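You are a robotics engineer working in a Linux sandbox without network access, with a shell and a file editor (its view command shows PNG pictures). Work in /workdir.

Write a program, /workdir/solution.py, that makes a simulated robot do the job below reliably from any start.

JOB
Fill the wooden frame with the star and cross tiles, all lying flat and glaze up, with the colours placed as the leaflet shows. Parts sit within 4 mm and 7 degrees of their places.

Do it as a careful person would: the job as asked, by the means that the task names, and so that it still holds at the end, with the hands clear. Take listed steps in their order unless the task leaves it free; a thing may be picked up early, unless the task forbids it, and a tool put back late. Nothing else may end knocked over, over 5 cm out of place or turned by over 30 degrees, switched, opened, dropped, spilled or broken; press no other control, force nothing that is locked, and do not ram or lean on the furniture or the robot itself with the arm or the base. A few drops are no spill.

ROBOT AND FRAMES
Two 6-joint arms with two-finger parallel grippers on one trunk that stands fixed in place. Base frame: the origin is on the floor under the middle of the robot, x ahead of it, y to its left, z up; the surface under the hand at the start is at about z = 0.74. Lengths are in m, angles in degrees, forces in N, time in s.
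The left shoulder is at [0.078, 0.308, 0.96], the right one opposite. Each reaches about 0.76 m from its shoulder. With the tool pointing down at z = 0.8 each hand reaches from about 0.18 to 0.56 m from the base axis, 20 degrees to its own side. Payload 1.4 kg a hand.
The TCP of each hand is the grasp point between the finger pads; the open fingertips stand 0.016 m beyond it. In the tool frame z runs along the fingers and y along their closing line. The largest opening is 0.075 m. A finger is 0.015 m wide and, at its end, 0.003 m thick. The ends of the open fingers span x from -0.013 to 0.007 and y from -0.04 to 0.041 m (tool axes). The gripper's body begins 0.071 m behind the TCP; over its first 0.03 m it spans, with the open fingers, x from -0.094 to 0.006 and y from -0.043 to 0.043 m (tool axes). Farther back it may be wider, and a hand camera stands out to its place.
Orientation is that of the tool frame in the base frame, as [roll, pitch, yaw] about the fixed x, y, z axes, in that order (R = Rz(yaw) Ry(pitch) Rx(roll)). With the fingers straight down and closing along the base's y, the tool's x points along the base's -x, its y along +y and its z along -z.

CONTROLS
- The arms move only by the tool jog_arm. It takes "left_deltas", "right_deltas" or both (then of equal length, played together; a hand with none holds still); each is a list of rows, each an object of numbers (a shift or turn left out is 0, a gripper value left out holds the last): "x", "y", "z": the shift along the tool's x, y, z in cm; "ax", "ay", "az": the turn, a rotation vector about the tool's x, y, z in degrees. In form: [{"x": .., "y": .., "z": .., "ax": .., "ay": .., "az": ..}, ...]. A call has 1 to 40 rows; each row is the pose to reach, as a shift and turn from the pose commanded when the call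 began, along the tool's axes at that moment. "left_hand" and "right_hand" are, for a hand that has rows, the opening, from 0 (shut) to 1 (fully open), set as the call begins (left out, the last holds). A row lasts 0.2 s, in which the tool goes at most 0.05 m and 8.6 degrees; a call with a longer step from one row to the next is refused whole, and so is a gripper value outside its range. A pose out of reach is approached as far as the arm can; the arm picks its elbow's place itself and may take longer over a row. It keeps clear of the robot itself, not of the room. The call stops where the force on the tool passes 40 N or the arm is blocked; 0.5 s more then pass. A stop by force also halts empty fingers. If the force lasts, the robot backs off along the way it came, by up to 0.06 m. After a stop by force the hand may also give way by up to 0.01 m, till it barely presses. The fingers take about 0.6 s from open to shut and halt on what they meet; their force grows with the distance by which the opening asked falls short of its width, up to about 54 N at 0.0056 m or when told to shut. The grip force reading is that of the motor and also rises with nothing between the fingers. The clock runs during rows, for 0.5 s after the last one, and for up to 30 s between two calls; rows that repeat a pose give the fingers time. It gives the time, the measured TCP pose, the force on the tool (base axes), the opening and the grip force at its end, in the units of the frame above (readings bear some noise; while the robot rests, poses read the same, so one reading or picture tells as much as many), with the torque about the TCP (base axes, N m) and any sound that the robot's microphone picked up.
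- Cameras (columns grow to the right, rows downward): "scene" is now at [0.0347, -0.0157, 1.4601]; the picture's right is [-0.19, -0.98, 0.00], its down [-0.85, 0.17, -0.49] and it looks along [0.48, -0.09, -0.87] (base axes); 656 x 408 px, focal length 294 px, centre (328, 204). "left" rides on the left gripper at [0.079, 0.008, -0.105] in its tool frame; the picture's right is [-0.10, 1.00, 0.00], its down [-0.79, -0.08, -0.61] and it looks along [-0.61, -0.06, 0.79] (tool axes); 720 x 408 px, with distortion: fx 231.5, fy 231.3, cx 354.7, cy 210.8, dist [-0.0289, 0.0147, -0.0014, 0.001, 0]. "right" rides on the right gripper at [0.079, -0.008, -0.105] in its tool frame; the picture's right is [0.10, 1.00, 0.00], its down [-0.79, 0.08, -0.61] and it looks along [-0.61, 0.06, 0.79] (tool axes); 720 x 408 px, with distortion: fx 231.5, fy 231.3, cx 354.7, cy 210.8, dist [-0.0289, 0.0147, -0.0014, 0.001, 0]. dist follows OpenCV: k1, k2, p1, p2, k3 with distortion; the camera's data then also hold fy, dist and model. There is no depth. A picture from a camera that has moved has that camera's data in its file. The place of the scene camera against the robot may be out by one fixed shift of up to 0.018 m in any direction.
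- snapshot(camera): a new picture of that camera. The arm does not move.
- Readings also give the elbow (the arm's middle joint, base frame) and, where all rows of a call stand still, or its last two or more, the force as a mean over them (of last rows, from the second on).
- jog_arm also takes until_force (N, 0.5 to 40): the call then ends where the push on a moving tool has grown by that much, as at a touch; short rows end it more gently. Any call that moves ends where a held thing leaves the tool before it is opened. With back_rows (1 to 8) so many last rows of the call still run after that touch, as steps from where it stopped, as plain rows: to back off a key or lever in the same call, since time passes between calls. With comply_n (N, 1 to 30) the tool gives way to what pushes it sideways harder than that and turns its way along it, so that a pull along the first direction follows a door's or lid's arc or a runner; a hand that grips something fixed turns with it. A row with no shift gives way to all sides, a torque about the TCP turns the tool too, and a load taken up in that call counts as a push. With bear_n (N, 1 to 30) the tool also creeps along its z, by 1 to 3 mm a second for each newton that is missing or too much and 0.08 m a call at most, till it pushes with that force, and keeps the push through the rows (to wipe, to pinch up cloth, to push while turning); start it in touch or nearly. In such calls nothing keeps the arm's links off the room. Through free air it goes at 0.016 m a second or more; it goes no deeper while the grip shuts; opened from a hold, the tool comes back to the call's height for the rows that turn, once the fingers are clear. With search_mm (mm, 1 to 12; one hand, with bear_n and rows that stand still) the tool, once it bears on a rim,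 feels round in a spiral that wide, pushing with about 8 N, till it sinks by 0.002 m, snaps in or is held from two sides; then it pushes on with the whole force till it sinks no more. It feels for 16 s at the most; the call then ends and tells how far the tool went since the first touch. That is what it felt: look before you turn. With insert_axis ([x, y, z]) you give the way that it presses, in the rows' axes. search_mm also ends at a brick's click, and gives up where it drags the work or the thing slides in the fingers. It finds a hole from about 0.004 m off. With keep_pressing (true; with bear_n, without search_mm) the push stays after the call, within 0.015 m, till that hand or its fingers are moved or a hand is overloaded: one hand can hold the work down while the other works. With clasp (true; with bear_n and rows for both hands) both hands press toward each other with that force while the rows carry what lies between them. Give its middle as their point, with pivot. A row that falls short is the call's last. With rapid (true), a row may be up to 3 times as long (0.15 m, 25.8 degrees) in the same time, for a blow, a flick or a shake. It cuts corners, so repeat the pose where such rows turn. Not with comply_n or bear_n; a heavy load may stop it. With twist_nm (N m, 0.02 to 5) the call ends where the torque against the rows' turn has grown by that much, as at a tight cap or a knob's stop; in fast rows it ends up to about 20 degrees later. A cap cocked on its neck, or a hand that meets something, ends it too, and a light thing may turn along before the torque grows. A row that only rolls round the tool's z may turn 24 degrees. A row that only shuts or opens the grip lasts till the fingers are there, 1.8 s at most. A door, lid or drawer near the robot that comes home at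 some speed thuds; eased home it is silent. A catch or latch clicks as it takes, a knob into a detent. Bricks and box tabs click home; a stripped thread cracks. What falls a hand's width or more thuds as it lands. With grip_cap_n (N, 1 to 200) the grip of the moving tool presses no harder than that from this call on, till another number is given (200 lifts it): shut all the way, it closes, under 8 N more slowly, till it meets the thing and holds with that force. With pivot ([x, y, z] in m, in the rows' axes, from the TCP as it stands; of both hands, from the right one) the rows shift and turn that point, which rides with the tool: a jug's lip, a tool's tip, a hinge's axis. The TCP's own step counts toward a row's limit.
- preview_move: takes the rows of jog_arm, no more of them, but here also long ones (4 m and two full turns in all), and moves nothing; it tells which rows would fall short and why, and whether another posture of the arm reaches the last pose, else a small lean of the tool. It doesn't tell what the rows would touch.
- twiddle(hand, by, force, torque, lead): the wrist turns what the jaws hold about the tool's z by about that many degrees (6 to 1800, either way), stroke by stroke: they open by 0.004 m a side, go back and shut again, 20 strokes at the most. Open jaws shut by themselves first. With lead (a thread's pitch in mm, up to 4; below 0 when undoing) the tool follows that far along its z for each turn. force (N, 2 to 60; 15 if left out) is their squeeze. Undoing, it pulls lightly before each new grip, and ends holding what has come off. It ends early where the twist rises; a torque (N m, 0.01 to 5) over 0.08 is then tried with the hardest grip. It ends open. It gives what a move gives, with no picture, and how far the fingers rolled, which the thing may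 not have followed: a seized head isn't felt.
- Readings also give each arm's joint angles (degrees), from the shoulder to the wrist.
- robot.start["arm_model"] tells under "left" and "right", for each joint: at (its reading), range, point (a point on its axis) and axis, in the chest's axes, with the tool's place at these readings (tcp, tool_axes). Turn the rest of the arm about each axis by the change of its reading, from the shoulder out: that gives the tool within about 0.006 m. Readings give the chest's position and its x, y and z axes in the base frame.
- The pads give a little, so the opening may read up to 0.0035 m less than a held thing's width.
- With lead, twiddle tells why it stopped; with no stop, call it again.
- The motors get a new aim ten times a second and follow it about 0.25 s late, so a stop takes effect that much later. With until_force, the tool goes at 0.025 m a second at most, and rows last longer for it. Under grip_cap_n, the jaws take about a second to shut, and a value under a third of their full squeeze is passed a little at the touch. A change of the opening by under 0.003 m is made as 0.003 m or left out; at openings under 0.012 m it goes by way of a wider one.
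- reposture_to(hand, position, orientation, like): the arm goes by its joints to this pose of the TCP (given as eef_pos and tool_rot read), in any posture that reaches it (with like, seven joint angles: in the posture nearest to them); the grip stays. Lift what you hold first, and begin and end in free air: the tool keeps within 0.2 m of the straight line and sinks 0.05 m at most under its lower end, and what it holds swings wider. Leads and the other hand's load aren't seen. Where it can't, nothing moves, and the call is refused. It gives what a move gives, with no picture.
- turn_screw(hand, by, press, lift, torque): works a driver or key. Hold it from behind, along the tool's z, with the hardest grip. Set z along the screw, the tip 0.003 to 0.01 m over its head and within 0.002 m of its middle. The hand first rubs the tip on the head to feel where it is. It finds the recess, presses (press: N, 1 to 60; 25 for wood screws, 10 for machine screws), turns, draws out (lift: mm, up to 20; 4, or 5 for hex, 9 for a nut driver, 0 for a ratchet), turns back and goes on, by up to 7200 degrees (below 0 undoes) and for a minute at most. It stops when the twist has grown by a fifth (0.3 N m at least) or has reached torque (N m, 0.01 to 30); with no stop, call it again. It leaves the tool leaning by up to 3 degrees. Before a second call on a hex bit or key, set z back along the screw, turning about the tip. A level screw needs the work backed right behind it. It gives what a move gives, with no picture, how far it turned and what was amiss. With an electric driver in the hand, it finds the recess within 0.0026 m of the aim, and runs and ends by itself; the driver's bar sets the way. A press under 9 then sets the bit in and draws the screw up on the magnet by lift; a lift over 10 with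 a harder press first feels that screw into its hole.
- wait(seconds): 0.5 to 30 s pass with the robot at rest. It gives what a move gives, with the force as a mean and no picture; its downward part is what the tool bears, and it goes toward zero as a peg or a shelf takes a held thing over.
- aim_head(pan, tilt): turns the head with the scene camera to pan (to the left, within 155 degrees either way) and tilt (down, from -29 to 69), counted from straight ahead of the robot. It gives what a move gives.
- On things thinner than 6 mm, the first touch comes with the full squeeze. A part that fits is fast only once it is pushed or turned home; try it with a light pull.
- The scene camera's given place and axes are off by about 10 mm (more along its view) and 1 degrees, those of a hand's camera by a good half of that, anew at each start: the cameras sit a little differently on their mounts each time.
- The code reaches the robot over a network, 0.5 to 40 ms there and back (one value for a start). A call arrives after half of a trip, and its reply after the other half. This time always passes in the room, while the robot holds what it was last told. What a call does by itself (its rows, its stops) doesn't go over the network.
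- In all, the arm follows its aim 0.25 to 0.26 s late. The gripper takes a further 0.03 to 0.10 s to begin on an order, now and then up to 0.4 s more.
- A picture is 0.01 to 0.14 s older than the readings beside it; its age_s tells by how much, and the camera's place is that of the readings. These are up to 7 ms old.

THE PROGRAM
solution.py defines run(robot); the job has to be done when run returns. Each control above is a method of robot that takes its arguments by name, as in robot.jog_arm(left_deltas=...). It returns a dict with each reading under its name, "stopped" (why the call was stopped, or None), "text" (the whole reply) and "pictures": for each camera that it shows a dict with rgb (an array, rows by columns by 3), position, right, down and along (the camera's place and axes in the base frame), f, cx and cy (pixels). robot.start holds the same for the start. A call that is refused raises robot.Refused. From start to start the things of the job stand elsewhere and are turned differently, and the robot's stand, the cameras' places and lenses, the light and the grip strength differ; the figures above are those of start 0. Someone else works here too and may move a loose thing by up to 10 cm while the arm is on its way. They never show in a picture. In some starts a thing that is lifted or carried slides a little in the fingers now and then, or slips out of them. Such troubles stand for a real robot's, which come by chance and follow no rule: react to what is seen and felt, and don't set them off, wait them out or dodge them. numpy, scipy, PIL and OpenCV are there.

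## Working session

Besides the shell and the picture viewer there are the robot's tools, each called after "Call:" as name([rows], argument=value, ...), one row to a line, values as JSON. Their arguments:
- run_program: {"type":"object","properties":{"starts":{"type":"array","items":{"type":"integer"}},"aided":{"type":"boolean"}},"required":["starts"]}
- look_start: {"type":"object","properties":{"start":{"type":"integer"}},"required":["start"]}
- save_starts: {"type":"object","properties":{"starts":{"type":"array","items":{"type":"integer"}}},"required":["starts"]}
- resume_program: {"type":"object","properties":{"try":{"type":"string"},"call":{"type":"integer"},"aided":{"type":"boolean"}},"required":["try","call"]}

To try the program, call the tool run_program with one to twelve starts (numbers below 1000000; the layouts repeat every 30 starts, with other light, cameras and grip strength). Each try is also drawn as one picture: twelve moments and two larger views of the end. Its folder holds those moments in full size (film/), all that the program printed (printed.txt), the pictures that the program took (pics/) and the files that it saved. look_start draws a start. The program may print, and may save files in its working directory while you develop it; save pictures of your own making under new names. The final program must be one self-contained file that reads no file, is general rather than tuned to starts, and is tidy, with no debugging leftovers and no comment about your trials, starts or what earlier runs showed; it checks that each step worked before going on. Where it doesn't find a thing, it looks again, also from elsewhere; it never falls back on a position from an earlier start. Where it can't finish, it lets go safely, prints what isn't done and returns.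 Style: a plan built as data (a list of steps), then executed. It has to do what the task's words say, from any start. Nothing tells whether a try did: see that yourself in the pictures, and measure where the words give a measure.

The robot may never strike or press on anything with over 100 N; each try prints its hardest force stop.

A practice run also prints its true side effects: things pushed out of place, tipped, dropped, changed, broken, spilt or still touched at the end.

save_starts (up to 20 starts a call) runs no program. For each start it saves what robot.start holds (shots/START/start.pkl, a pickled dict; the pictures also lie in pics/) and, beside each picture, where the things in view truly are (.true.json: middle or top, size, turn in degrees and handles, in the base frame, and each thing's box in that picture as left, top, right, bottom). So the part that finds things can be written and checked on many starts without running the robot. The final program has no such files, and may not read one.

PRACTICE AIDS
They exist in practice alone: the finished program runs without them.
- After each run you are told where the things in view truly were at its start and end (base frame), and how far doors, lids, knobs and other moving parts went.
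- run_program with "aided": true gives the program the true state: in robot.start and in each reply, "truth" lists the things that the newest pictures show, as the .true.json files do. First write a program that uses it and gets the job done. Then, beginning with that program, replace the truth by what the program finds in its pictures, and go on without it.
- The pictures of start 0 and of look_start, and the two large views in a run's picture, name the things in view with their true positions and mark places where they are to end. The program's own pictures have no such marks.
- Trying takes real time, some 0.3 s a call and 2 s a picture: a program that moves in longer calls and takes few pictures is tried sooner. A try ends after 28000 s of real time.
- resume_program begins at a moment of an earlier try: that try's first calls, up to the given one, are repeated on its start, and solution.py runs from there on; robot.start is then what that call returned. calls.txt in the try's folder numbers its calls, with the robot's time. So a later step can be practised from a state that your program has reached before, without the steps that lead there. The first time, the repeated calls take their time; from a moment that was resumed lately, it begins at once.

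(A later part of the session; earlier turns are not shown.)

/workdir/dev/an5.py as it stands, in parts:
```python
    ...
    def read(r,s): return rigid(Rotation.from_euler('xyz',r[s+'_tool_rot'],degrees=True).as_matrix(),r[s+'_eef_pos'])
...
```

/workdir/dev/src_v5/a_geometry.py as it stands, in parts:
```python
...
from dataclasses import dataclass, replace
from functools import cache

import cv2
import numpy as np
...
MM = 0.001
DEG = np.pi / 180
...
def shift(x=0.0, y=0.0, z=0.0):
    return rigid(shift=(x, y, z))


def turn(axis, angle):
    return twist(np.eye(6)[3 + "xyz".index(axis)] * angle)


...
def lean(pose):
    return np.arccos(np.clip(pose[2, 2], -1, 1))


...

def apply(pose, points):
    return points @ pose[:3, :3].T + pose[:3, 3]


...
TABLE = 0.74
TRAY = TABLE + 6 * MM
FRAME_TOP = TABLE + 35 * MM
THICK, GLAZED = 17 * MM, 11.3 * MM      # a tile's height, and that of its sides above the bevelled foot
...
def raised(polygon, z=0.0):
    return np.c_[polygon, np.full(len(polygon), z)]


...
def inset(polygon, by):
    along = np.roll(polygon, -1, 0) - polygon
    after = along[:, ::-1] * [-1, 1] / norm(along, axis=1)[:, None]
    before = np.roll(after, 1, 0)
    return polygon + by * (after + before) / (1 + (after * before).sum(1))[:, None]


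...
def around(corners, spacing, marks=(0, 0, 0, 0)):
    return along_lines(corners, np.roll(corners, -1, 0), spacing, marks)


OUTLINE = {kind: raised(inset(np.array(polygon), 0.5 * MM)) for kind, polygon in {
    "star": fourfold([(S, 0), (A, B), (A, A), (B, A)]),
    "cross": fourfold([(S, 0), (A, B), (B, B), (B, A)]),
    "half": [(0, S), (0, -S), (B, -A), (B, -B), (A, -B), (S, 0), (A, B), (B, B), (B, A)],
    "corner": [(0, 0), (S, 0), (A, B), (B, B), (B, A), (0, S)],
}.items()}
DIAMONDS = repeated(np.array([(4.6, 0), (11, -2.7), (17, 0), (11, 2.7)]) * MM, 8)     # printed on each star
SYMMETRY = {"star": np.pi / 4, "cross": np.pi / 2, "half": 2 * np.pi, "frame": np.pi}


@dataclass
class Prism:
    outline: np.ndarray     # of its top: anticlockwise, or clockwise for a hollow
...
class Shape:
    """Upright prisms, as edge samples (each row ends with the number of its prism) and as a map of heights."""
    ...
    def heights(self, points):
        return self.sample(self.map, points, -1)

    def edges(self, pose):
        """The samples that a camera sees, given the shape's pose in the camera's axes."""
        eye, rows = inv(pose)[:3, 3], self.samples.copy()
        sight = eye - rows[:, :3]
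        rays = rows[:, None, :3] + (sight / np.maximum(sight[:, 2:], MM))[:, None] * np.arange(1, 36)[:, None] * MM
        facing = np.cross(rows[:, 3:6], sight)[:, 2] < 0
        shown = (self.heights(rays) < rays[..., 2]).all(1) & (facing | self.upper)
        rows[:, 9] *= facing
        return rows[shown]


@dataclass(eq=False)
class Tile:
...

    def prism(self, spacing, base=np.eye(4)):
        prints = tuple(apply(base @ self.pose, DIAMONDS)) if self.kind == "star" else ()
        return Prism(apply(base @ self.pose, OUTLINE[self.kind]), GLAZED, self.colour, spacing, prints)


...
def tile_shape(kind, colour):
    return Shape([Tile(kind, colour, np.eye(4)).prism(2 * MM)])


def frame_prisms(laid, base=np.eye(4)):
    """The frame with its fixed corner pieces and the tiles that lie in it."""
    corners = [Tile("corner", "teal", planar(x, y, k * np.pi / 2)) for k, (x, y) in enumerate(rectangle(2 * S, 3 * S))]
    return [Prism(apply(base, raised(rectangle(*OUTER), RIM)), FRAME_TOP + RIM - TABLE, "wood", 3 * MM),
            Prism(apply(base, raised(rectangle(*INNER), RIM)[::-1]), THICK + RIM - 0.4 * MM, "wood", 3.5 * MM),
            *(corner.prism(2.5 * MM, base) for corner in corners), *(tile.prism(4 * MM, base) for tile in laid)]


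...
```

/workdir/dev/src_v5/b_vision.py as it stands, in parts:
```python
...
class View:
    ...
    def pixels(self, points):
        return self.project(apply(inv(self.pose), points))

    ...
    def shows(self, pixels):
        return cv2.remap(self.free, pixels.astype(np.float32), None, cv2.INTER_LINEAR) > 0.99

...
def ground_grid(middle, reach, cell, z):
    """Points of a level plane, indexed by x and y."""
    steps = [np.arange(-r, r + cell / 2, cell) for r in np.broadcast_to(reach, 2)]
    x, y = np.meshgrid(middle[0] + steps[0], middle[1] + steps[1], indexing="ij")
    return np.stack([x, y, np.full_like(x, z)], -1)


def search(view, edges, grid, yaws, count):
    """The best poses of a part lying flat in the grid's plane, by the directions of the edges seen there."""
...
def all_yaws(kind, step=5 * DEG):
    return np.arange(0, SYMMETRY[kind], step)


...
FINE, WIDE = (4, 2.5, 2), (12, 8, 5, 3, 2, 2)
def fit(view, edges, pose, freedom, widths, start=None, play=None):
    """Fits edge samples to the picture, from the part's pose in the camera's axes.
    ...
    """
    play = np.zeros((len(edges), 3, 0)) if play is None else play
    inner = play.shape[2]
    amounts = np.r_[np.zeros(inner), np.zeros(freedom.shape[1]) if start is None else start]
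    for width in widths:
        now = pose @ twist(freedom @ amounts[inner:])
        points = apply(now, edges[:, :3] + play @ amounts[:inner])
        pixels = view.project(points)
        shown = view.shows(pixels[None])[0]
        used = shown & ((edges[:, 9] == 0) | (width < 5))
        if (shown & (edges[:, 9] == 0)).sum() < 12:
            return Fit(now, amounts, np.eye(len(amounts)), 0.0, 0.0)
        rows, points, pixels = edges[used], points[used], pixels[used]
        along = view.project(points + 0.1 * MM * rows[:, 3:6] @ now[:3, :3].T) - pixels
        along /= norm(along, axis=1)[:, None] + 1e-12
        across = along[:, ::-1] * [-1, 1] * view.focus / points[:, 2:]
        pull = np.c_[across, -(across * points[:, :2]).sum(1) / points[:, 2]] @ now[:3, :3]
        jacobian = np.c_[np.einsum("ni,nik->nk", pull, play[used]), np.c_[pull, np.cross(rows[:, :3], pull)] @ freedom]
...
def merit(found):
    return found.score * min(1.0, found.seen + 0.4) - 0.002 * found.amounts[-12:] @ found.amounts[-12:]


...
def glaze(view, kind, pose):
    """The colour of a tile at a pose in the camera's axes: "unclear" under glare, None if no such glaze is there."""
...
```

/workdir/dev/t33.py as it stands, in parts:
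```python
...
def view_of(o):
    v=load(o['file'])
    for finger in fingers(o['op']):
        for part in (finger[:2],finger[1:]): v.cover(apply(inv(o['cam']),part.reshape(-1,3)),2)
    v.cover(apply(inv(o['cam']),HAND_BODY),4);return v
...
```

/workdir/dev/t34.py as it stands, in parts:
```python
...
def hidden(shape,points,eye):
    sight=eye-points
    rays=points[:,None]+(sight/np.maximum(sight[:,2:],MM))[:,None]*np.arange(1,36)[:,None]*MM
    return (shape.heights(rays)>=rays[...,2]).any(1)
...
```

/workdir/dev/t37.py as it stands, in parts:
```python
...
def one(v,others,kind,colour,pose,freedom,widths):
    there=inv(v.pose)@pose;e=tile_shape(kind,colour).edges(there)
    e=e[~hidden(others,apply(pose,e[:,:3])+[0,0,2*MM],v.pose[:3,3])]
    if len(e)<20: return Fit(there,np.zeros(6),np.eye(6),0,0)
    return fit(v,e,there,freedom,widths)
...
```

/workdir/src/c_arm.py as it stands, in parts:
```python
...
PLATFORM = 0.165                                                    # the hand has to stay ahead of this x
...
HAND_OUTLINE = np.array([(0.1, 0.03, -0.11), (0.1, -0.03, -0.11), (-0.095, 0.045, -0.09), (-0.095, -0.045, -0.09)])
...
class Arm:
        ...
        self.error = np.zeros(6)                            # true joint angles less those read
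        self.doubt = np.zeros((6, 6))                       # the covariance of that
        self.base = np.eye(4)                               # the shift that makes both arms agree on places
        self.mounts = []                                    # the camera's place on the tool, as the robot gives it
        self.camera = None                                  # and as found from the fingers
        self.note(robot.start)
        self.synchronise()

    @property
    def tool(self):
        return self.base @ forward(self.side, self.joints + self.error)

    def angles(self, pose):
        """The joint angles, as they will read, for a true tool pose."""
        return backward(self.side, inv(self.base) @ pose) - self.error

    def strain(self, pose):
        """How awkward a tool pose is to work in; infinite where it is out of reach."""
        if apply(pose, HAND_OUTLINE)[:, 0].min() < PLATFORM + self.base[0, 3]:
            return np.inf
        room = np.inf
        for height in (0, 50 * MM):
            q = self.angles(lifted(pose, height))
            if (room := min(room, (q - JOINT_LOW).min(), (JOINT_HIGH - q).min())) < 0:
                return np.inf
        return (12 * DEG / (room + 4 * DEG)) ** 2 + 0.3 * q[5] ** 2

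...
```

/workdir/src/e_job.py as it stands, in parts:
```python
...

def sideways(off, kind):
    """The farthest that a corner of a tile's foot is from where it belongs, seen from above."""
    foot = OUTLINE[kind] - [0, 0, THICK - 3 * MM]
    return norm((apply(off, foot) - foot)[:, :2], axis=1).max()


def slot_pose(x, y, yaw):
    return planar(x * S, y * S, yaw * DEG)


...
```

```bash
cd /workdir; python3 - <<'E'
s=open('dev/t37.py').read()
s=s.replace("    e=e[~hidden(others,apply(pose,e[:,:3])+[0,0,2*MM],v.pose[:3,3])]\n","    if len(e): e=e[~hidden(others,apply(pose,e[:,:3])+[0,0,2*MM],v.pose[:3,3])]\n")
open('dev/t37.py','w').write(s)
E
rm -f dev/a.png; python3 dev/t37.py
```

```text
start23 301 half t20 err [-1. -0.  3. -2.] sc [0.72 0.74 0.71] 
start2 134 half t25 err [-1. -1. -2.  2.] sc [0.77 0.72 0.63] 
start2 326 star t24 err [ 0. -0. -0. -2.] sc [0.83 0.9  0.92] 
start2 581 star t0 err [-0. -0.  0.  1.] sc [0.68 0.63 0.7 ] 
start3 151 half t23 err [-1.  0. -1. -3.] sc [0.77 0.71 0.71] 
start3 255 star t27 err [-1.  1.  0.  0.] sc [0.68 0.78 0.74] 
start3 321 star t21 err [-1.  2.  1.  0.] sc [0.75 0.84 0.75] 
start3 386 star t20 err [ 0.  0. -0.  0.] sc [0.71 0.71 0.7 ] 
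start3 458 half t22 err [-1.  0.  0.  0.] sc [0.73 0.68 0.71] 
start3 577 star t19 err [-1.  0. -0. -0.] sc [0.68 0.67 0.7 ] 
start3 1100 half t0 err [-1. -1. -1.  2.] sc [0.53 0.6  0.54] 
start3 1174 half t52 err [-0. -1. -0.  1.] sc [0.74 0.75 0.66] 
start3 1190 half t46 err [ 0. -0. -2.  2.] sc [0.77 0.75 0.77] 
start3 1229 half t21 err [-2. -1. -0.  1.] sc [0.55 0.75 0.61] 
start7 167 half t22 err [  3. -64.  -6. -21.] sc [0.71 0.56 0.7 ] WRONG; right one [0.64]
start7 196 half t24 err [-1.  0. -1. -3.] sc [0.72 0.71 0.66] 
start7 443 cross t31 err [ 1. -1. -2.  1.] sc [0.67 0.57 0.69] 
start7 619 star t21 err [2. 1. 2. 1.] sc [0.64 0.48 0.63] 
start7 676 star t21 err [ 0. -1.  1. -2.] sc [0.54 0.58 0.52] 
start7 764 star t20 err [-0. -1. -0. -1.] sc [0.74 0.78 0.74] 
start7 945 half t51 err [ 10.  78. -16. -32.] sc [0.74 0.64 0.75] WRONG; right one []
start8 265 star t23 err [-0.  2.  1.  0.] sc [0.67 0.71 0.65] 
start8 380 star t19 err [ 0. -0. -1.  0.] sc [0.6  0.65 0.59] 
start8 463 cross t32 err [-0.  0. -1. -1.] sc [0.66 0.62 0.8 ] 
start8 551 cross t30 err [ 1. -2. -2. -2.] sc [0.65 0.58 0.63] 
start8 567 cross t24 err [ 1. -0. -1. -2.] sc [0.53 0.63 0.69] 
start8 615 star t27 err [ 0. -1.  1. -1.] sc [0.52 0.51 0.44] 
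start8 726 star t26 err [ 0. -1. -1. -2.] sc [0.77 0.67 0.74] 
start8 810 half t28 err [-1. -1.  1. -1.] sc [0.45 0.72 0.46] 
start9 294 star t26 err [-0.  0. -1.  0.] sc [0.77 0.88 0.79] 
start9 353 star t23 err [ 2.  0. -1. -1.] sc [0.62 0.64 0.61] 
start9 431 half t43 err [-1. -3. -0.  0.] sc [0.66 0.5  0.64] 
start9 493 cross t41 err [ 1.  0. -2. -0.] sc [0.66 0.54 0.59] 
start9 588 cross t40 err [  6.  79. -14. -40.] sc [0.68 0.67 0.73] WRONG; right one [0.64]
start9 799 star t26 err [ 1.  0. -1.  0.] sc [0.77 0.79 0.76] 
1.7553718226296562
```

View /workdir/dev/a.png

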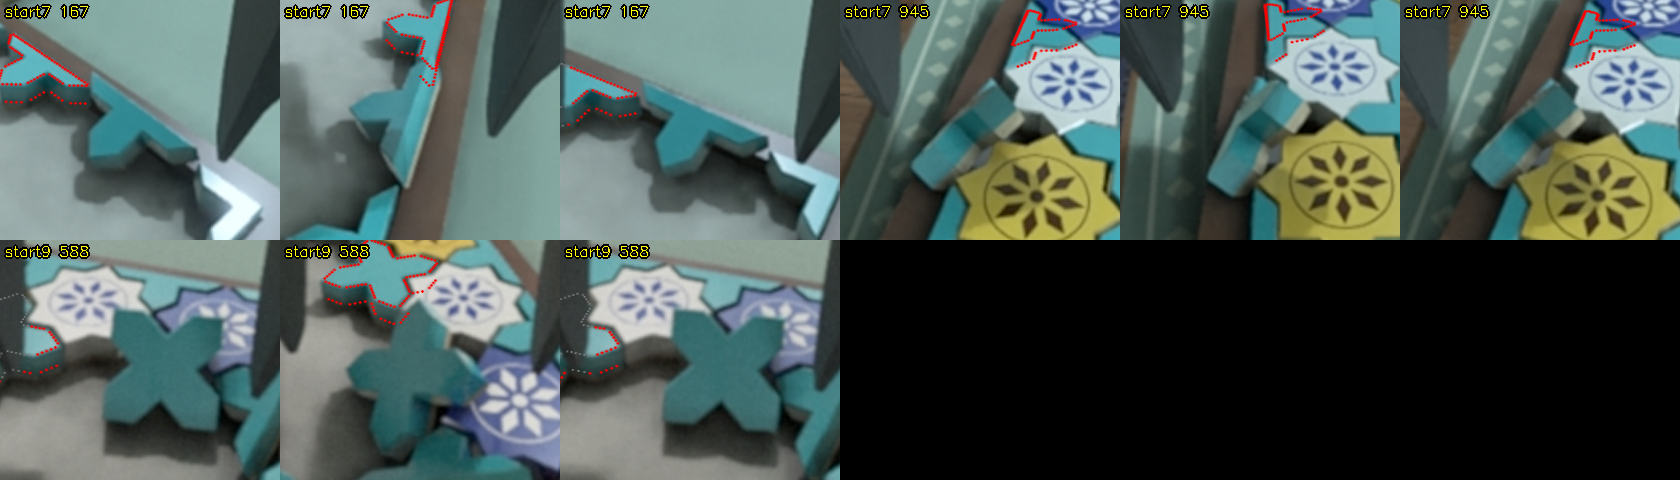

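```bash
cd /workdir; cp -r src dev/src_v6; python3 - <<'E'
def sub(f,a,b):
    s=open(f).read();assert s.count(a)==1,(f,a,s.count(a));open(f,'w').write(s.replace(a,b))
def cut(f,a,b,new):
    s=open(f).read();i=s.index(a);j=s.index(b,i);open(f,'w').write(s[:i]+new+s[j:])
g='src/a_geometry.py'
sub(g,"from functools import cache\n","from functools import cache\nfrom itertools import chain, islice\n")
cut(g,"    def edges(self, pose):","@dataclass(eq=False)",'''    def hides(self, points, eye):
        sight = eye - points
        rays = points[:, None] + (sight / np.maximum(sight[:, 2:], MM))[:, None] * np.arange(1, 36)[:, None] * MM
        return (self.heights(rays) >= rays[..., 2]).any(1)

    def edges(self, pose, hidden=False):
        """The samples that a camera sees, given the shape's pose in the camera's axes."""
        eye, rows = inv(pose)[:3, 3], self.samples.copy()
        facing = np.cross(rows[:, 3:6], eye - rows[:, :3])[:, 2] < 0
        rows[:, 9] *= facing
        return rows[~(self.hides(rows[:, :3], eye) | hidden) & (facing | self.upper)]


''')
sub(g,'''SYMMETRY = {''','''MIDDLE = {"star": np.zeros(3), "cross": np.zeros(3), "half": np.array([12 * MM, 0, 0])}
SYMMETRY = {''')
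sub(g,'''    def prism(self, spacing''','''    @property
    def middle(self):
        return apply(self.pose, MIDDLE[self.kind])

    @property
    def tipped(self):
        return lean(self.pose) > DEG

    def prism(self, spacing''')
sub(g,'''def apply(pose''','''def sideways(off, kind):
    """The farthest that a corner of a tile's foot is from where it belongs, seen from above."""
    foot = OUTLINE[kind] - [0, 0, THICK - 3 * MM]
    return norm((apply(off, foot) - foot)[:, :2], axis=1).max()


def apply(pose''')
s=open(g).read();i=s.index("def sideways");j=s.index("def apply(pose");blk=s[i:j];s=s[:i]+s[j:];s=s.replace("@dataclass\nclass Prism",blk+"@dataclass\nclass Prism");open(g,'w').write(s)
v='src/b_vision.py'
sub(v,'''        shown = view.shows(pixels[None])[0]
        used =''','''        shown = view.shows(pixels[None])[0] if len(edges) else np.zeros(0, bool)
        used =''')
open(v,'a').write('''

# Ways in which a fallen tile may lean.
TIPS = [turn("z", way) @ turn("y", tilt * DEG) @ turn("z", -way)
        for tilt, count in ((22, 6), (42, 8)) for way in np.arange(count) * 2 * np.pi / count]


def fit_among(view, obstacles, tile, pose, freedom, widths):
    """Fits a tile that obstacles may hide in part; its pose and the camera's are given in their axes."""
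    shape, there = tile_shape(tile.kind, tile.colour), inv(view.pose) @ pose
    hidden = obstacles.hides(apply(pose, shape.samples[:, :3]) + [0, 0, MM], view.pose[:3, 3])
    return fit(view, shape.edges(there, hidden), there, freedom, widths)


def seated(view, obstacles, tile):
    """The best fit of a tile lying flat within the play of its slot."""
    shifts = [shift(x * MM, y * MM) for x in ((-1, 1, 2.5) if tile.kind == "half" else (-2, 0, 2)) for y in (-2, 0, 2)]
    return max((fit_among(view, obstacles, tile, tile.slot @ off, loose(0.3, 0.3, 0.2, 0.2, 0.8), FINE[1:]) for off in shifts), key=merit)


def resting(obstacles, kind, pose):
    """Whether a tile at a pose lies on the obstacles or the table, neither sunk into them nor above them."""
    foot = apply(pose, around(raised(inset(OUTLINE[kind][:, :2], 3 * MM), -THICK), 3 * MM)[:, :3])
    gaps = foot[:, 2] - np.maximum(obstacles.heights(foot)[:, 0], TABLE - FRAME_TOP)
    return np.mean(gaps < -5 * MM) < 0.15 and gaps.min() < 7 * MM


def triangulate(views, obstacles, tile):
    """Finds a tile about the place of the given one, however it leans, from several sides; gives a score and its pose."""
    results = [(0.0, None)]
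    for first, view in enumerate(views):
        seeds = [pose @ tip for z in (-12 * MM, 8 * MM) for tip in (np.eye(4), *TIPS)
                 for pose in search(view, tile_shape(tile.kind, tile.colour).top, ground_grid(tile.pose[:2, 3], 0.06, 1.5 * MM, z), all_yaws(tile.kind), 5)]
        guesses = []
        for found in sorted((fit_among(view, obstacles, tile, seed, loose(4, 4, 4, 8, 8), WIDE) for seed in seeds), key=merit, reverse=True):
            pose = view.pose @ found.pose
            if len(guesses) < 8 and all(sideways(inv(guess) @ pose, tile.kind) > 3 * MM for guess in guesses):
                guesses.append(pose)
        for pose in guesses:
            freedom = loose(5, 5, 8, 8, 5)
            for turn_number, other in enumerate((views * 3)[first:first + 2 * len(views)]):
                found = fit_among(other, obstacles, tile, pose, freedom, WIDE[2:] if 0 < turn_number < len(views) else FINE)
                pose = other.pose @ found.pose
                freedom = np.linalg.cholesky(freedom @ found.spread @ freedom.T + loose(0.7, 0.7, 0.7, 0.5, 0.5) ** 2)
            if resting(obstacles, tile.kind, pose) and any(glaze(other, tile.kind, inv(other.pose) @ pose) for other in views):
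                fits = [fit_among(other, obstacles, tile, pose, loose(0.6, 0.6, 0.6, 0.5, 0.5), FINE[1:]) for other in views]
                results.append((np.mean([merit(found) for found in fits]), pose))
    return max(results, key=lambda result: result[0])
''')
sub(v,'''        seeds = [pose @ tip for z in (-12 * MM, 8 * MM) for tip in (np.eye(4), *TIPS)
                 for pose in search(view, tile_shape(tile.kind, tile.colour).top, ground_grid(tile.pose[:2, 3], 0.06, 1.5 * MM, z), all_yaws(tile.kind), 5)]
''','''        grids = [ground_grid(tile.pose[:2, 3], 0.06, 1.5 * MM, z) for z in (-12 * MM, 8 * MM)]
        seeds = [pose @ tip for grid in grids for pose in search(view, tile_shape(tile.kind, tile.colour).top, grid, all_yaws(tile.kind), 5)
                 for tip in (np.eye(4), *TIPS)]
''')
c='src/c_arm.py'
sub(c,'''        if apply(pose, HAND_OUTLINE)[:, 0].min() < PLATFORM + self.base[0, 3]:
            return np.inf
''','''        nearest, _, lowest = apply(pose, HAND_OUTLINE).min(0)
        if nearest < PLATFORM + self.base[0, 3] or lowest < TRAY + THICK + 8 * MM:
            return np.inf
''')
e='src/e_job.py'
cut(e,"def sideways(off","def slot_pose","")
E
cat > dev/t38.py <<'E'
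exec(open('/workdir/dev/t33.py').read().split("if __name__")[0])
from itertools import groupby
MID={'half':np.array([15.9*MM,0,-8.5*MM])}
groups=[list(g) for k,g in groupby(D,lambda o:(o['run'],o['k'],tuple(o['true'].round(0))))]
groups=[g[-3:] if len(g)<5 else g[1:4] for g in groups if len(g)>=3]
t0=time.time();mode=sys.argv[1]
for g in groups:
    o=g[0];views=[];bad=o['true'][3]>3 or o['true'][2]>3
    if o['kind']=='star' or norm(o['true'][:2])>25 or bad!=(mode=='bad'): continue
    for x in g: v=view_of(x);v.pose=inv(x['frame']);views.append(v)
    others=Shape(frame_prisms([Tile(k,c,p) for i,(k,c,p) in enumerate(o['laid']) if i!=o['k'] or mode=='none']))
    if mode=='none':
        print(o['run'][4:],o['n'],len(o['laid']),[(k,'%.2f'%r[0],r[1] is not None and (r[1][:3,3]*1e3).round().tolist()) for k in ('half','cross') for r in [triangulate(views,others,Tile(k,'teal',o['slot']))]]);continue
    sc,pose=triangulate(views,others,Tile(o['kind'],o['colour'],o['slot']))
    mid=MID.get(o['kind'],np.array([0,0,-8.5*MM]))
    e=np.r_[(apply(inv(o['slot'])@pose,mid)-mid)*1e3-o['true'][:3]-[0,0,.5],lean(pose)/DEG-o['true'][3]] if sc else np.ones(4)*99
    print(o['run'][4:],o['n'],o['kind'],'t%.0f'%o['true'][3],'err',e.round(0),'sc %.2f'%sc,'' if norm(e[:3])<4 and abs(e[3])<7 else 'WRONG')
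print(time.time()-t0)
E
(python3 dev/t38.py bad > /tmp/a.txt; python3 dev/t38.py flat > /tmp/b.txt) & python3 dev/t38.py none; wait; cat /tmp/a.txt /tmp/b.txt
```

```text
start17 507 14 [('half', '0.43', [-65.0, -35.0, 24.0]), ('cross', '0.00', False)]
start13 268 7 [('half', '0.00', False), ('cross', '0.00', False)]
start2 171 2 [('half', '0.00', False), ('cross', '0.00', False)]
start2 202 3 [('half', '0.00', False), ('cross', '0.32', [-19.0, 83.0, 11.0])]
start2 465 7 [('half', '0.43', [32.0, -109.0, 8.0]), ('cross', '0.00', False)]
start2 494 8 [('half', '0.52', [-41.0, 89.0, 7.0]), ('cross', '0.00', False)]
start2 552 9 [('half', '0.00', False), ('cross', '0.00', False)]
start3 98 1 [('half', '0.00', False), ('cross', '0.00', False)]
start3 126 2 [('half', '0.00', False), ('cross', '0.41', [57.0, -68.0, 8.0])]
start3 228 3 [('half', '0.00', False), ('cross', '0.47', [43.0, 62.0, 18.0])]
start3 521 8 [('half', '0.47', [-38.0, 92.0, 5.0]), ('cross', '0.27', [-15.0, 85.0, 14.0])]
start3 550 9 [('half', '0.00', False), ('cross', '0.00', False)]
start3 1145 13 [('half', '0.44', [-64.0, 29.0, 12.0]), ('cross', '0.39', [-63.0, 36.0, 13.0])]
start3 1266 14 [('half', '0.42', [2.0, -102.0, 3.0]), ('cross', '0.25', [-14.0, -39.0, 19.0])]
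start7 140 1 [('half', '0.00', False), ('cross', '0.24', [61.0, 77.0, 3.0])]
start7 389 7 [('half', '0.29', [-6.0, -95.0, 18.0]), ('cross', '0.28', [-13.0, -92.0, 9.0])]
start7 498 8 [('half', '0.00', False), ('cross', '0.00', False)]
start7 592 9 [('half', '0.40', [53.0, -39.0, 18.0]), ('cross', '0.00', False)]
start7 864 13 [('half', '0.00', False), ('cross', '0.35', [-37.0, 59.0, 13.0])]
start8 166 1 [('half', '0.00', False), ('cross', '0.00', False)]
start8 203 2 [('half', '0.00', False), ('cross', '0.00', False)]
start8 238 3 [('half', '0.00', False), ('cross', '0.43', [49.0, 57.0, 12.0])]
start8 420 7 [('half', '0.00', False), ('cross', '0.00', False)]
start8 859 14 [('half', '0.45', [-67.0, 12.0, 13.0]), ('cross', '0.00', False)]
start9 129 1 [('half', '0.00', False), ('cross', '0.00', False)]
start9 195 2 [('half', '0.00', False), ('cross', '0.44', [52.0, -30.0, 12.0])]
start9 232 3 [('half', '0.35', [57.0, 60.0, 5.0]), ('cross', '0.40', [47.0, 71.0, 11.0])]
start9 464 8 [('half', '0.49', [-25.0, 83.0, 9.0]), ('cross', '0.00', False)]
start9 694 9 [('half', '0.00', False), ('cross', '0.00', False)]
175.49893450737
start23 301 half t20 err [-1. -0.  3. -2.] sc 0.73 
start0 96 half t90 err [  2.  -2.   3. -61.] sc 0.27 WRONG
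start2 134 half t25 err [-1. -1. -2.  2.] sc 0.70 
start3 151 half t23 err [-1.  0. -1. -3.] sc 0.73 
start3 458 half t22 err [-1.  0. -0.  0.] sc 0.71 
start3 1100 half t0 err [-0. -0. -1.  2.] sc 0.55 
start3 1174 half t52 err [-0. -1. -1.  2.] sc 0.74 
start3 1190 half t46 err [-0. -1. -1.  4.] sc 0.77 
start3 1229 half t21 err [-1. -1. -0. -0.] sc 0.64 
start7 167 half t22 err [-0. -1. -1.  1.] sc 0.64 
start7 196 half t24 err [-2.  0. -2. -3.] sc 0.70 
start7 443 cross t31 err [ 1. -1. -2.  1.] sc 0.64 
start7 945 half t51 err [ 14.  54.  -3. -48.] sc 0.60 WRONG
start8 463 cross t32 err [-0.  0. -1. -1.] sc 0.69 
start8 551 cross t30 err [ 1. -1. -2. -1.] sc 0.62 
start8 567 cross t24 err [ 1. -0. -1. -2.] sc 0.62 
start8 810 half t28 err [-1. -1.  1. -1.] sc 0.55 
start9 431 half t43 err [-1. -3.  0.  0.] sc 0.61 
start9 493 cross t41 err [ 1.  0. -2. -0.] sc 0.59 
start9 588 cross t40 err [ 2.  1. -2. -1.] sc 0.65 
73.97674918174744
start17 507 half t0 err [ 3. -1. -0. 12.] sc 0.72 WRONG
start13 268 half t0 err [-2.  0.  7.  4.] sc 0.74 WRONG
start2 171 half t0 err [-0. -1. -0.  1.] sc 0.70 
start2 202 half t0 err [-1.  1. -1.  1.] sc 0.67 
start2 465 half t0 err [-0. -2.  1.  6.] sc 0.66 
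start2 494 cross t0 err [-1. -0. -0.  1.] sc 0.66 
start2 552 cross t0 err [ 1. -1.  1.  2.] sc 0.52 
start3 98 half t0 err [ 0. -1. -1.  2.] sc 0.75 
start3 126 half t0 err [-1. -1. -0.  2.] sc 0.71 
start3 228 half t0 err [ 0. -0. -1.  1.] sc 0.73 
start3 521 cross t0 err [-0. -0. -1.  1.] sc 0.65 
start3 550 cross t0 err [-1.  1.  0.  2.] sc 0.47 
start3 1145 half t0 err [-0. -0.  1.  1.] sc 0.73 
start3 1266 half t0 err [-3. -2.  3.  5.] sc 0.66 WRONG
start7 140 half t0 err [-0. -2. -1.  3.] sc 0.67 
start7 389 half t0 err [-0. -0.  3.  3.] sc 0.53 
start7 498 cross t0 err [ 1. -1. -1.  2.] sc 0.63 
start7 592 cross t0 err [ 0. -1.  3.  2.] sc 0.57 
start7 864 half t0 err [ 1. -4.  8.  5.] sc 0.69 WRONG
start8 166 half t0 err [-0.  0. -1.  2.] sc 0.63 
start8 203 half t0 err [-0. -1. -0.  4.] sc 0.68 
start8 238 half t0 err [-1.  1. -1.  1.] sc 0.67 
start8 420 half t0 err [-3. -2.  3.  3.] sc 0.59 WRONG
start8 859 half t0 err [-0. -0. -0.  5.] sc 0.70 
start9 129 half t0 err [-0. -1. -0.  2.] sc 0.71 
start9 195 half t0 err [-1. -1.  0.  0.] sc 0.74 
start9 232 half t0 err [-1.  1. -0.  1.] sc 0.66 
start9 464 cross t0 err [ 1.  0. -0.  0.] sc 0.60 
start9 694 cross t0 err [-0.  0.  2.  2.] sc 0.53 
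97.26044821739197
```

```bash
cd /workdir; ls; ls src dev; wc -l src/*.py; cat build.sh
```

```text
build.sh
dev
pics
runs
shots
solution.py
src
start0
dev:
a.png
an1.py
an10.py
an11.py
an12.py
an13.py
an14.py
an15.py
an2.py
an3.py
an4.py
an5.py
an6.py
an7.py
an8.py
an9.py
b.png
base.py
crop.py
debug.py
e1.py
e2.py
e3.py
e4.py
geo1.py
geo2.py
geo3.py
grid.py
judge.pkl
judge2.pkl
kin0.py
kin1.py
laid.pkl
lib.py
m0.png
m1.png
m2.png
mk_laid.py
mont.py
n.sh
ov.py
show.py
src_v1
src_v2
src_v3
src_v4
src_v5
src_v6
st.py
state.py
t1.py
t10.py
t11.py
t12.py
t13.py
t14.py
t15.py
t16.py
t17.py
t18.py
t19.py
t2.py
t20.py
t21.py
t22.py
t3.py
t30.py
t31.py
t32.py
t33.py
t34.py
t35.py
t36.py
t37.py
t38.py
t4.py
t5.py
t6.py
t7.py
t8.py
t9.py
vis0.py
x1.py
x2.py
x3.py
x4.py
x5.py
x5s.py
x6.py

src:
a_geometry.py
b_vision.py
c_arm.py
d_plan.py
e_job.py
  246 src/a_geometry.py
  246 src/b_vision.py
  260 src/c_arm.py
  154 src/d_plan.py
  651 src/e_job.py
 1557 total
#!/bin/bash
cd /workdir
if [ "$1" = final ]; then cat src/*.py > solution.py; else cat src/*.py dev/debug.py "$@" > solution.py; fi
python3 -c "import ast;ast.parse(open('solution.py').read())"
```

```bash
cd /workdir; cat src/a_geometry.py
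```

```text
"""Lays the star and cross tiles into the wooden frame, in the order and colours of the leaflet.

The arms are soft and their readings are some millimetres off, so every grip and every insertion is steered by
the hand's own camera: edge models of the frame, the tiles and the fingers are fitted to its pictures.
Lengths are in metres and angles in radians; poses are 4 x 4 matrices.
"""
from collections import Counter
from contextlib import suppress
from dataclasses import dataclass, replace
from functools import cache
from itertools import chain, islice

import cv2
import numpy as np
from numpy.linalg import inv, norm
from scipy.spatial.transform import Rotation

MM = 0.001
DEG = np.pi / 180


# ---------------------------------------------------------------- poses

def rigid(rotation=np.eye(3), shift=(0, 0, 0)):
    pose = np.eye(4)
    pose[:3, :3], pose[:3, 3] = rotation, shift
    return pose


def twist(motion):
    """The pose given by a shift and a rotation vector."""
    motion = np.array(motion, float)
    return rigid(cv2.Rodrigues(motion[3:])[0], motion[:3])


def untwist(pose):
    return np.r_[pose[:3, 3], Rotation.from_matrix(pose[:3, :3]).as_rotvec()]


def shift(x=0.0, y=0.0, z=0.0):
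    return rigid(shift=(x, y, z))


def turn(axis, angle):
    return twist(np.eye(6)[3 + "xyz".index(axis)] * angle)


def planar(x, y, yaw, z=0.0):
    return twist([x, y, z, 0, 0, yaw])


def lifted(pose, by):
    return shift(z=by) @ pose


def heading(pose):
    return np.arctan2(pose[1, 0], pose[0, 0])


def lean(pose):
    return np.arccos(np.clip(pose[2, 2], -1, 1))


def level(pose, z):
    """The same place and heading, but flat and at height z."""
    return planar(pose[0, 3], pose[1, 3], heading(pose), z)


def apply(pose, points):
    return points @ pose[:3, :3].T + pose[:3, 3]


def apart(a, b):
    return norm(a[:2, 3] - b[:2, 3])


def wrap(angle, period=2 * np.pi):
    return (angle + period / 2) % period - period / 2


# ---------------------------------------------------------------- the parts
# Each part has its origin on its lattice point, at the height of the glaze.

TABLE = 0.74
TRAY = TABLE + 6 * MM
FRAME_TOP = TABLE + 35 * MM
THICK, GLAZED = 17 * MM, 11.3 * MM      # a tile's height, and that of its sides above the bevelled foot
RIM = -8 * MM
OUTER, INNER = (82.4 * MM, 114.4 * MM), (64.4 * MM, 96.6 * MM)
S = 32.1 * MM                           # half the pitch of the pattern
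A = S / np.sqrt(2)
B = S - A

# How each material's colour differs from that of what lies about it.
TINT = {"wood": (0.8, -0.55, -0.25), "teal": (-0.82, 0.41, 0.41), "yellow": (0.45, 0.35, -0.8),
        "blue": (-0.55, -0.25, 0.8), "white": (0, 0, 0), "unclear": (0, 0, 0),
        "light": (0.58, 0.58, 0.58), "dark": (-0.58, -0.58, -0.58)}
INK = {"yellow": "dark", "white": "dark", "blue": "light", "unclear": "unclear"}


def raised(polygon, z=0.0):
    return np.c_[polygon, np.full(len(polygon), z)]


def repeated(points, times):
    return np.array([apply(turn("z", 2 * np.pi * k / times), raised(points)) for k in range(times)])


def fourfold(quarter):
    return np.vstack(repeated(quarter, 4))[:, :2]


def rectangle(x, y):
    return np.array([(-x, -y), (x, -y), (x, y), (-x, y)])


def inset(polygon, by):
    along = np.roll(polygon, -1, 0) - polygon
    after = along[:, ::-1] * [-1, 1] / norm(along, axis=1)[:, None]
    before = np.roll(after, 1, 0)
    return polygon + by * (after + before) / (1 + (after * before).sum(1))[:, None]


def along_lines(starts, ends, spacing, marks=(0, 0, 0, 0)):
    """Edge samples: rows of a point, the edge's direction, the tint on its left, and whether it is a mere crease."""
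    rows = []
    for a, b in zip(np.array(starts, float), np.array(ends, float)):
        count = max(1, round(norm(b - a) / spacing) - 1)
        rows += [np.r_[a + (b - a) * k / (count + 1), (b - a) / norm(b - a), marks] for k in range(1, count + 1)]
    return np.array(rows)


def around(corners, spacing, marks=(0, 0, 0, 0)):
    return along_lines(corners, np.roll(corners, -1, 0), spacing, marks)


OUTLINE = {kind: raised(inset(np.array(polygon), 0.5 * MM)) for kind, polygon in {
    "star": fourfold([(S, 0), (A, B), (A, A), (B, A)]),
    "cross": fourfold([(S, 0), (A, B), (B, B), (B, A)]),
    "half": [(0, S), (0, -S), (B, -A), (B, -B), (A, -B), (S, 0), (A, B), (B, B), (B, A)],
    "corner": [(0, 0), (S, 0), (A, B), (B, B), (B, A), (0, S)],
}.items()}
DIAMONDS = repeated(np.array([(4.6, 0), (11, -2.7), (17, 0), (11, 2.7)]) * MM, 8)     # printed on each star
MIDDLE = {"star": np.zeros(3), "cross": np.zeros(3), "half": np.array([12 * MM, 0, 0])}
SYMMETRY = {"star": np.pi / 4, "cross": np.pi / 2, "half": 2 * np.pi, "frame": np.pi}


def sideways(off, kind):
    """The farthest that a corner of a tile's foot is from where it belongs, seen from above."""
    foot = OUTLINE[kind] - [0, 0, THICK - 3 * MM]
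    return norm((apply(off, foot) - foot)[:, :2], axis=1).max()


@dataclass
class Prism:
    outline: np.ndarray     # of its top: anticlockwise, or clockwise for a hollow
    depth: float
    colour: str
    spacing: float          # of its edge samples
    prints: tuple = ()


class Shape:
    """Upright prisms, as edge samples (each row ends with the number of its prism) and as a map of heights."""
    CELL = 0.5 * MM

    def __init__(self, prisms):
        corners = np.vstack([prism.outline[:, :2] for prism in prisms])
        self.origin = corners.min(0) - 2 * MM
        self.map = np.full(((corners.max(0) - self.origin) / self.CELL + 4).astype(int)[::-1], -1, np.float32)
        parts = []
        for owner, prism in enumerate(prisms):
            cells = ((prism.outline[:, :2] - self.origin) / self.CELL * 16).round().astype(np.int32)
            hollow = cv2.contourArea(cells, oriented=True) < 0
            cv2.fillPoly(self.map, [cells], prism.outline[:, 2].max() - hollow * prism.depth, shift=4)
            tint = TINT[prism.colour]
            parts += [(around(prism.outline, prism.spacing, (*tint, 1)), owner, True),
                      (around(prism.outline - [0, 0, prism.depth], 1.3 * prism.spacing, (*tint, 0)), owner, False),
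                      *((around(mark, 1.2 * prism.spacing, (*TINT[INK[prism.colour]], 0)), owner, True) for mark in prism.prints)]
        self.map = cv2.erode(self.map, np.ones((3, 3)))
        self.samples = np.vstack([np.c_[rows, np.full(len(rows), owner)] for rows, owner, _ in parts])
        self.upper = np.concatenate([[upper] * len(rows) for rows, _, upper in parts])
        beyond = self.samples[:, :3] + 3 * MM * np.cross(self.samples[:, 3:6], (0, 0, 1))
        self.samples[:, 9] *= self.heights(beyond)[:, 0] < beyond[:, 2] - 3 * MM
        self.top = self.samples[self.upper]

    def sample(self, layer, points, outside):
        cells = ((points[..., :2] - self.origin) / self.CELL).astype(np.float32)
        return cv2.remap(layer, cells.reshape(len(cells), -1, 2), None, cv2.INTER_NEAREST, borderValue=outside)

    def heights(self, points):
        return self.sample(self.map, points, -1)

    def hides(self, points, eye):
        sight = eye - points
        rays = points[:, None] + (sight / np.maximum(sight[:, 2:], MM))[:, None] * np.arange(1, 36)[:, None] * MM
        return (self.heights(rays) >= rays[..., 2]).any(1)

    def edges(self, pose, hidden=False):
        """The samples that a camera sees, given the shape's pose in the camera's axes."""
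        eye, rows = inv(pose)[:3, 3], self.samples.copy()
        facing = np.cross(rows[:, 3:6], eye - rows[:, :3])[:, 2] < 0
        rows[:, 9] *= facing
        return rows[~(self.hides(rows[:, :3], eye) | hidden) & (facing | self.upper)]


@dataclass(eq=False)
class Tile:
    kind: str
    colour: str
    pose: np.ndarray
    slot: np.ndarray = None     # where it belongs, once it lies in the frame

    def slide(self, dx=0.0, dy=0.0, arc=0.0):
        """Moves a laid tile within the play that its slot leaves."""
        off = inv(self.slot) @ shift(dx, dy) @ self.pose @ turn("z", arc / S)
        dx, dy, arc = np.clip([*off[:2, 3], S * heading(off)], -4 * MM, 4 * MM)
        self.pose = self.slot @ planar(dx, dy, arc / S)

    @property
    def middle(self):
        return apply(self.pose, MIDDLE[self.kind])

    @property
    def tipped(self):
        return lean(self.pose) > DEG

    def prism(self, spacing, base=np.eye(4)):
        prints = tuple(apply(base @ self.pose, DIAMONDS)) if self.kind == "star" else ()
        return Prism(apply(base @ self.pose, OUTLINE[self.kind]), GLAZED, self.colour, spacing, prints)


@cache
def tile_shape(kind, colour):
    return Shape([Tile(kind, colour, np.eye(4)).prism(2 * MM)])


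def frame_prisms(laid, base=np.eye(4)):
    """The frame with its fixed corner pieces and the tiles that lie in it."""
    corners = [Tile("corner", "teal", planar(x, y, k * np.pi / 2)) for k, (x, y) in enumerate(rectangle(2 * S, 3 * S))]
    return [Prism(apply(base, raised(rectangle(*OUTER), RIM)), FRAME_TOP + RIM - TABLE, "wood", 3 * MM),
            Prism(apply(base, raised(rectangle(*INNER), RIM)[::-1]), THICK + RIM - 0.4 * MM, "wood", 3.5 * MM),
            *(corner.prism(2.5 * MM, base) for corner in corners), *(tile.prism(4 * MM, base) for tile in laid)]


EMPTY_FRAME, FIXED_PARTS = Shape(frame_prisms([])), len(frame_prisms([]))
```

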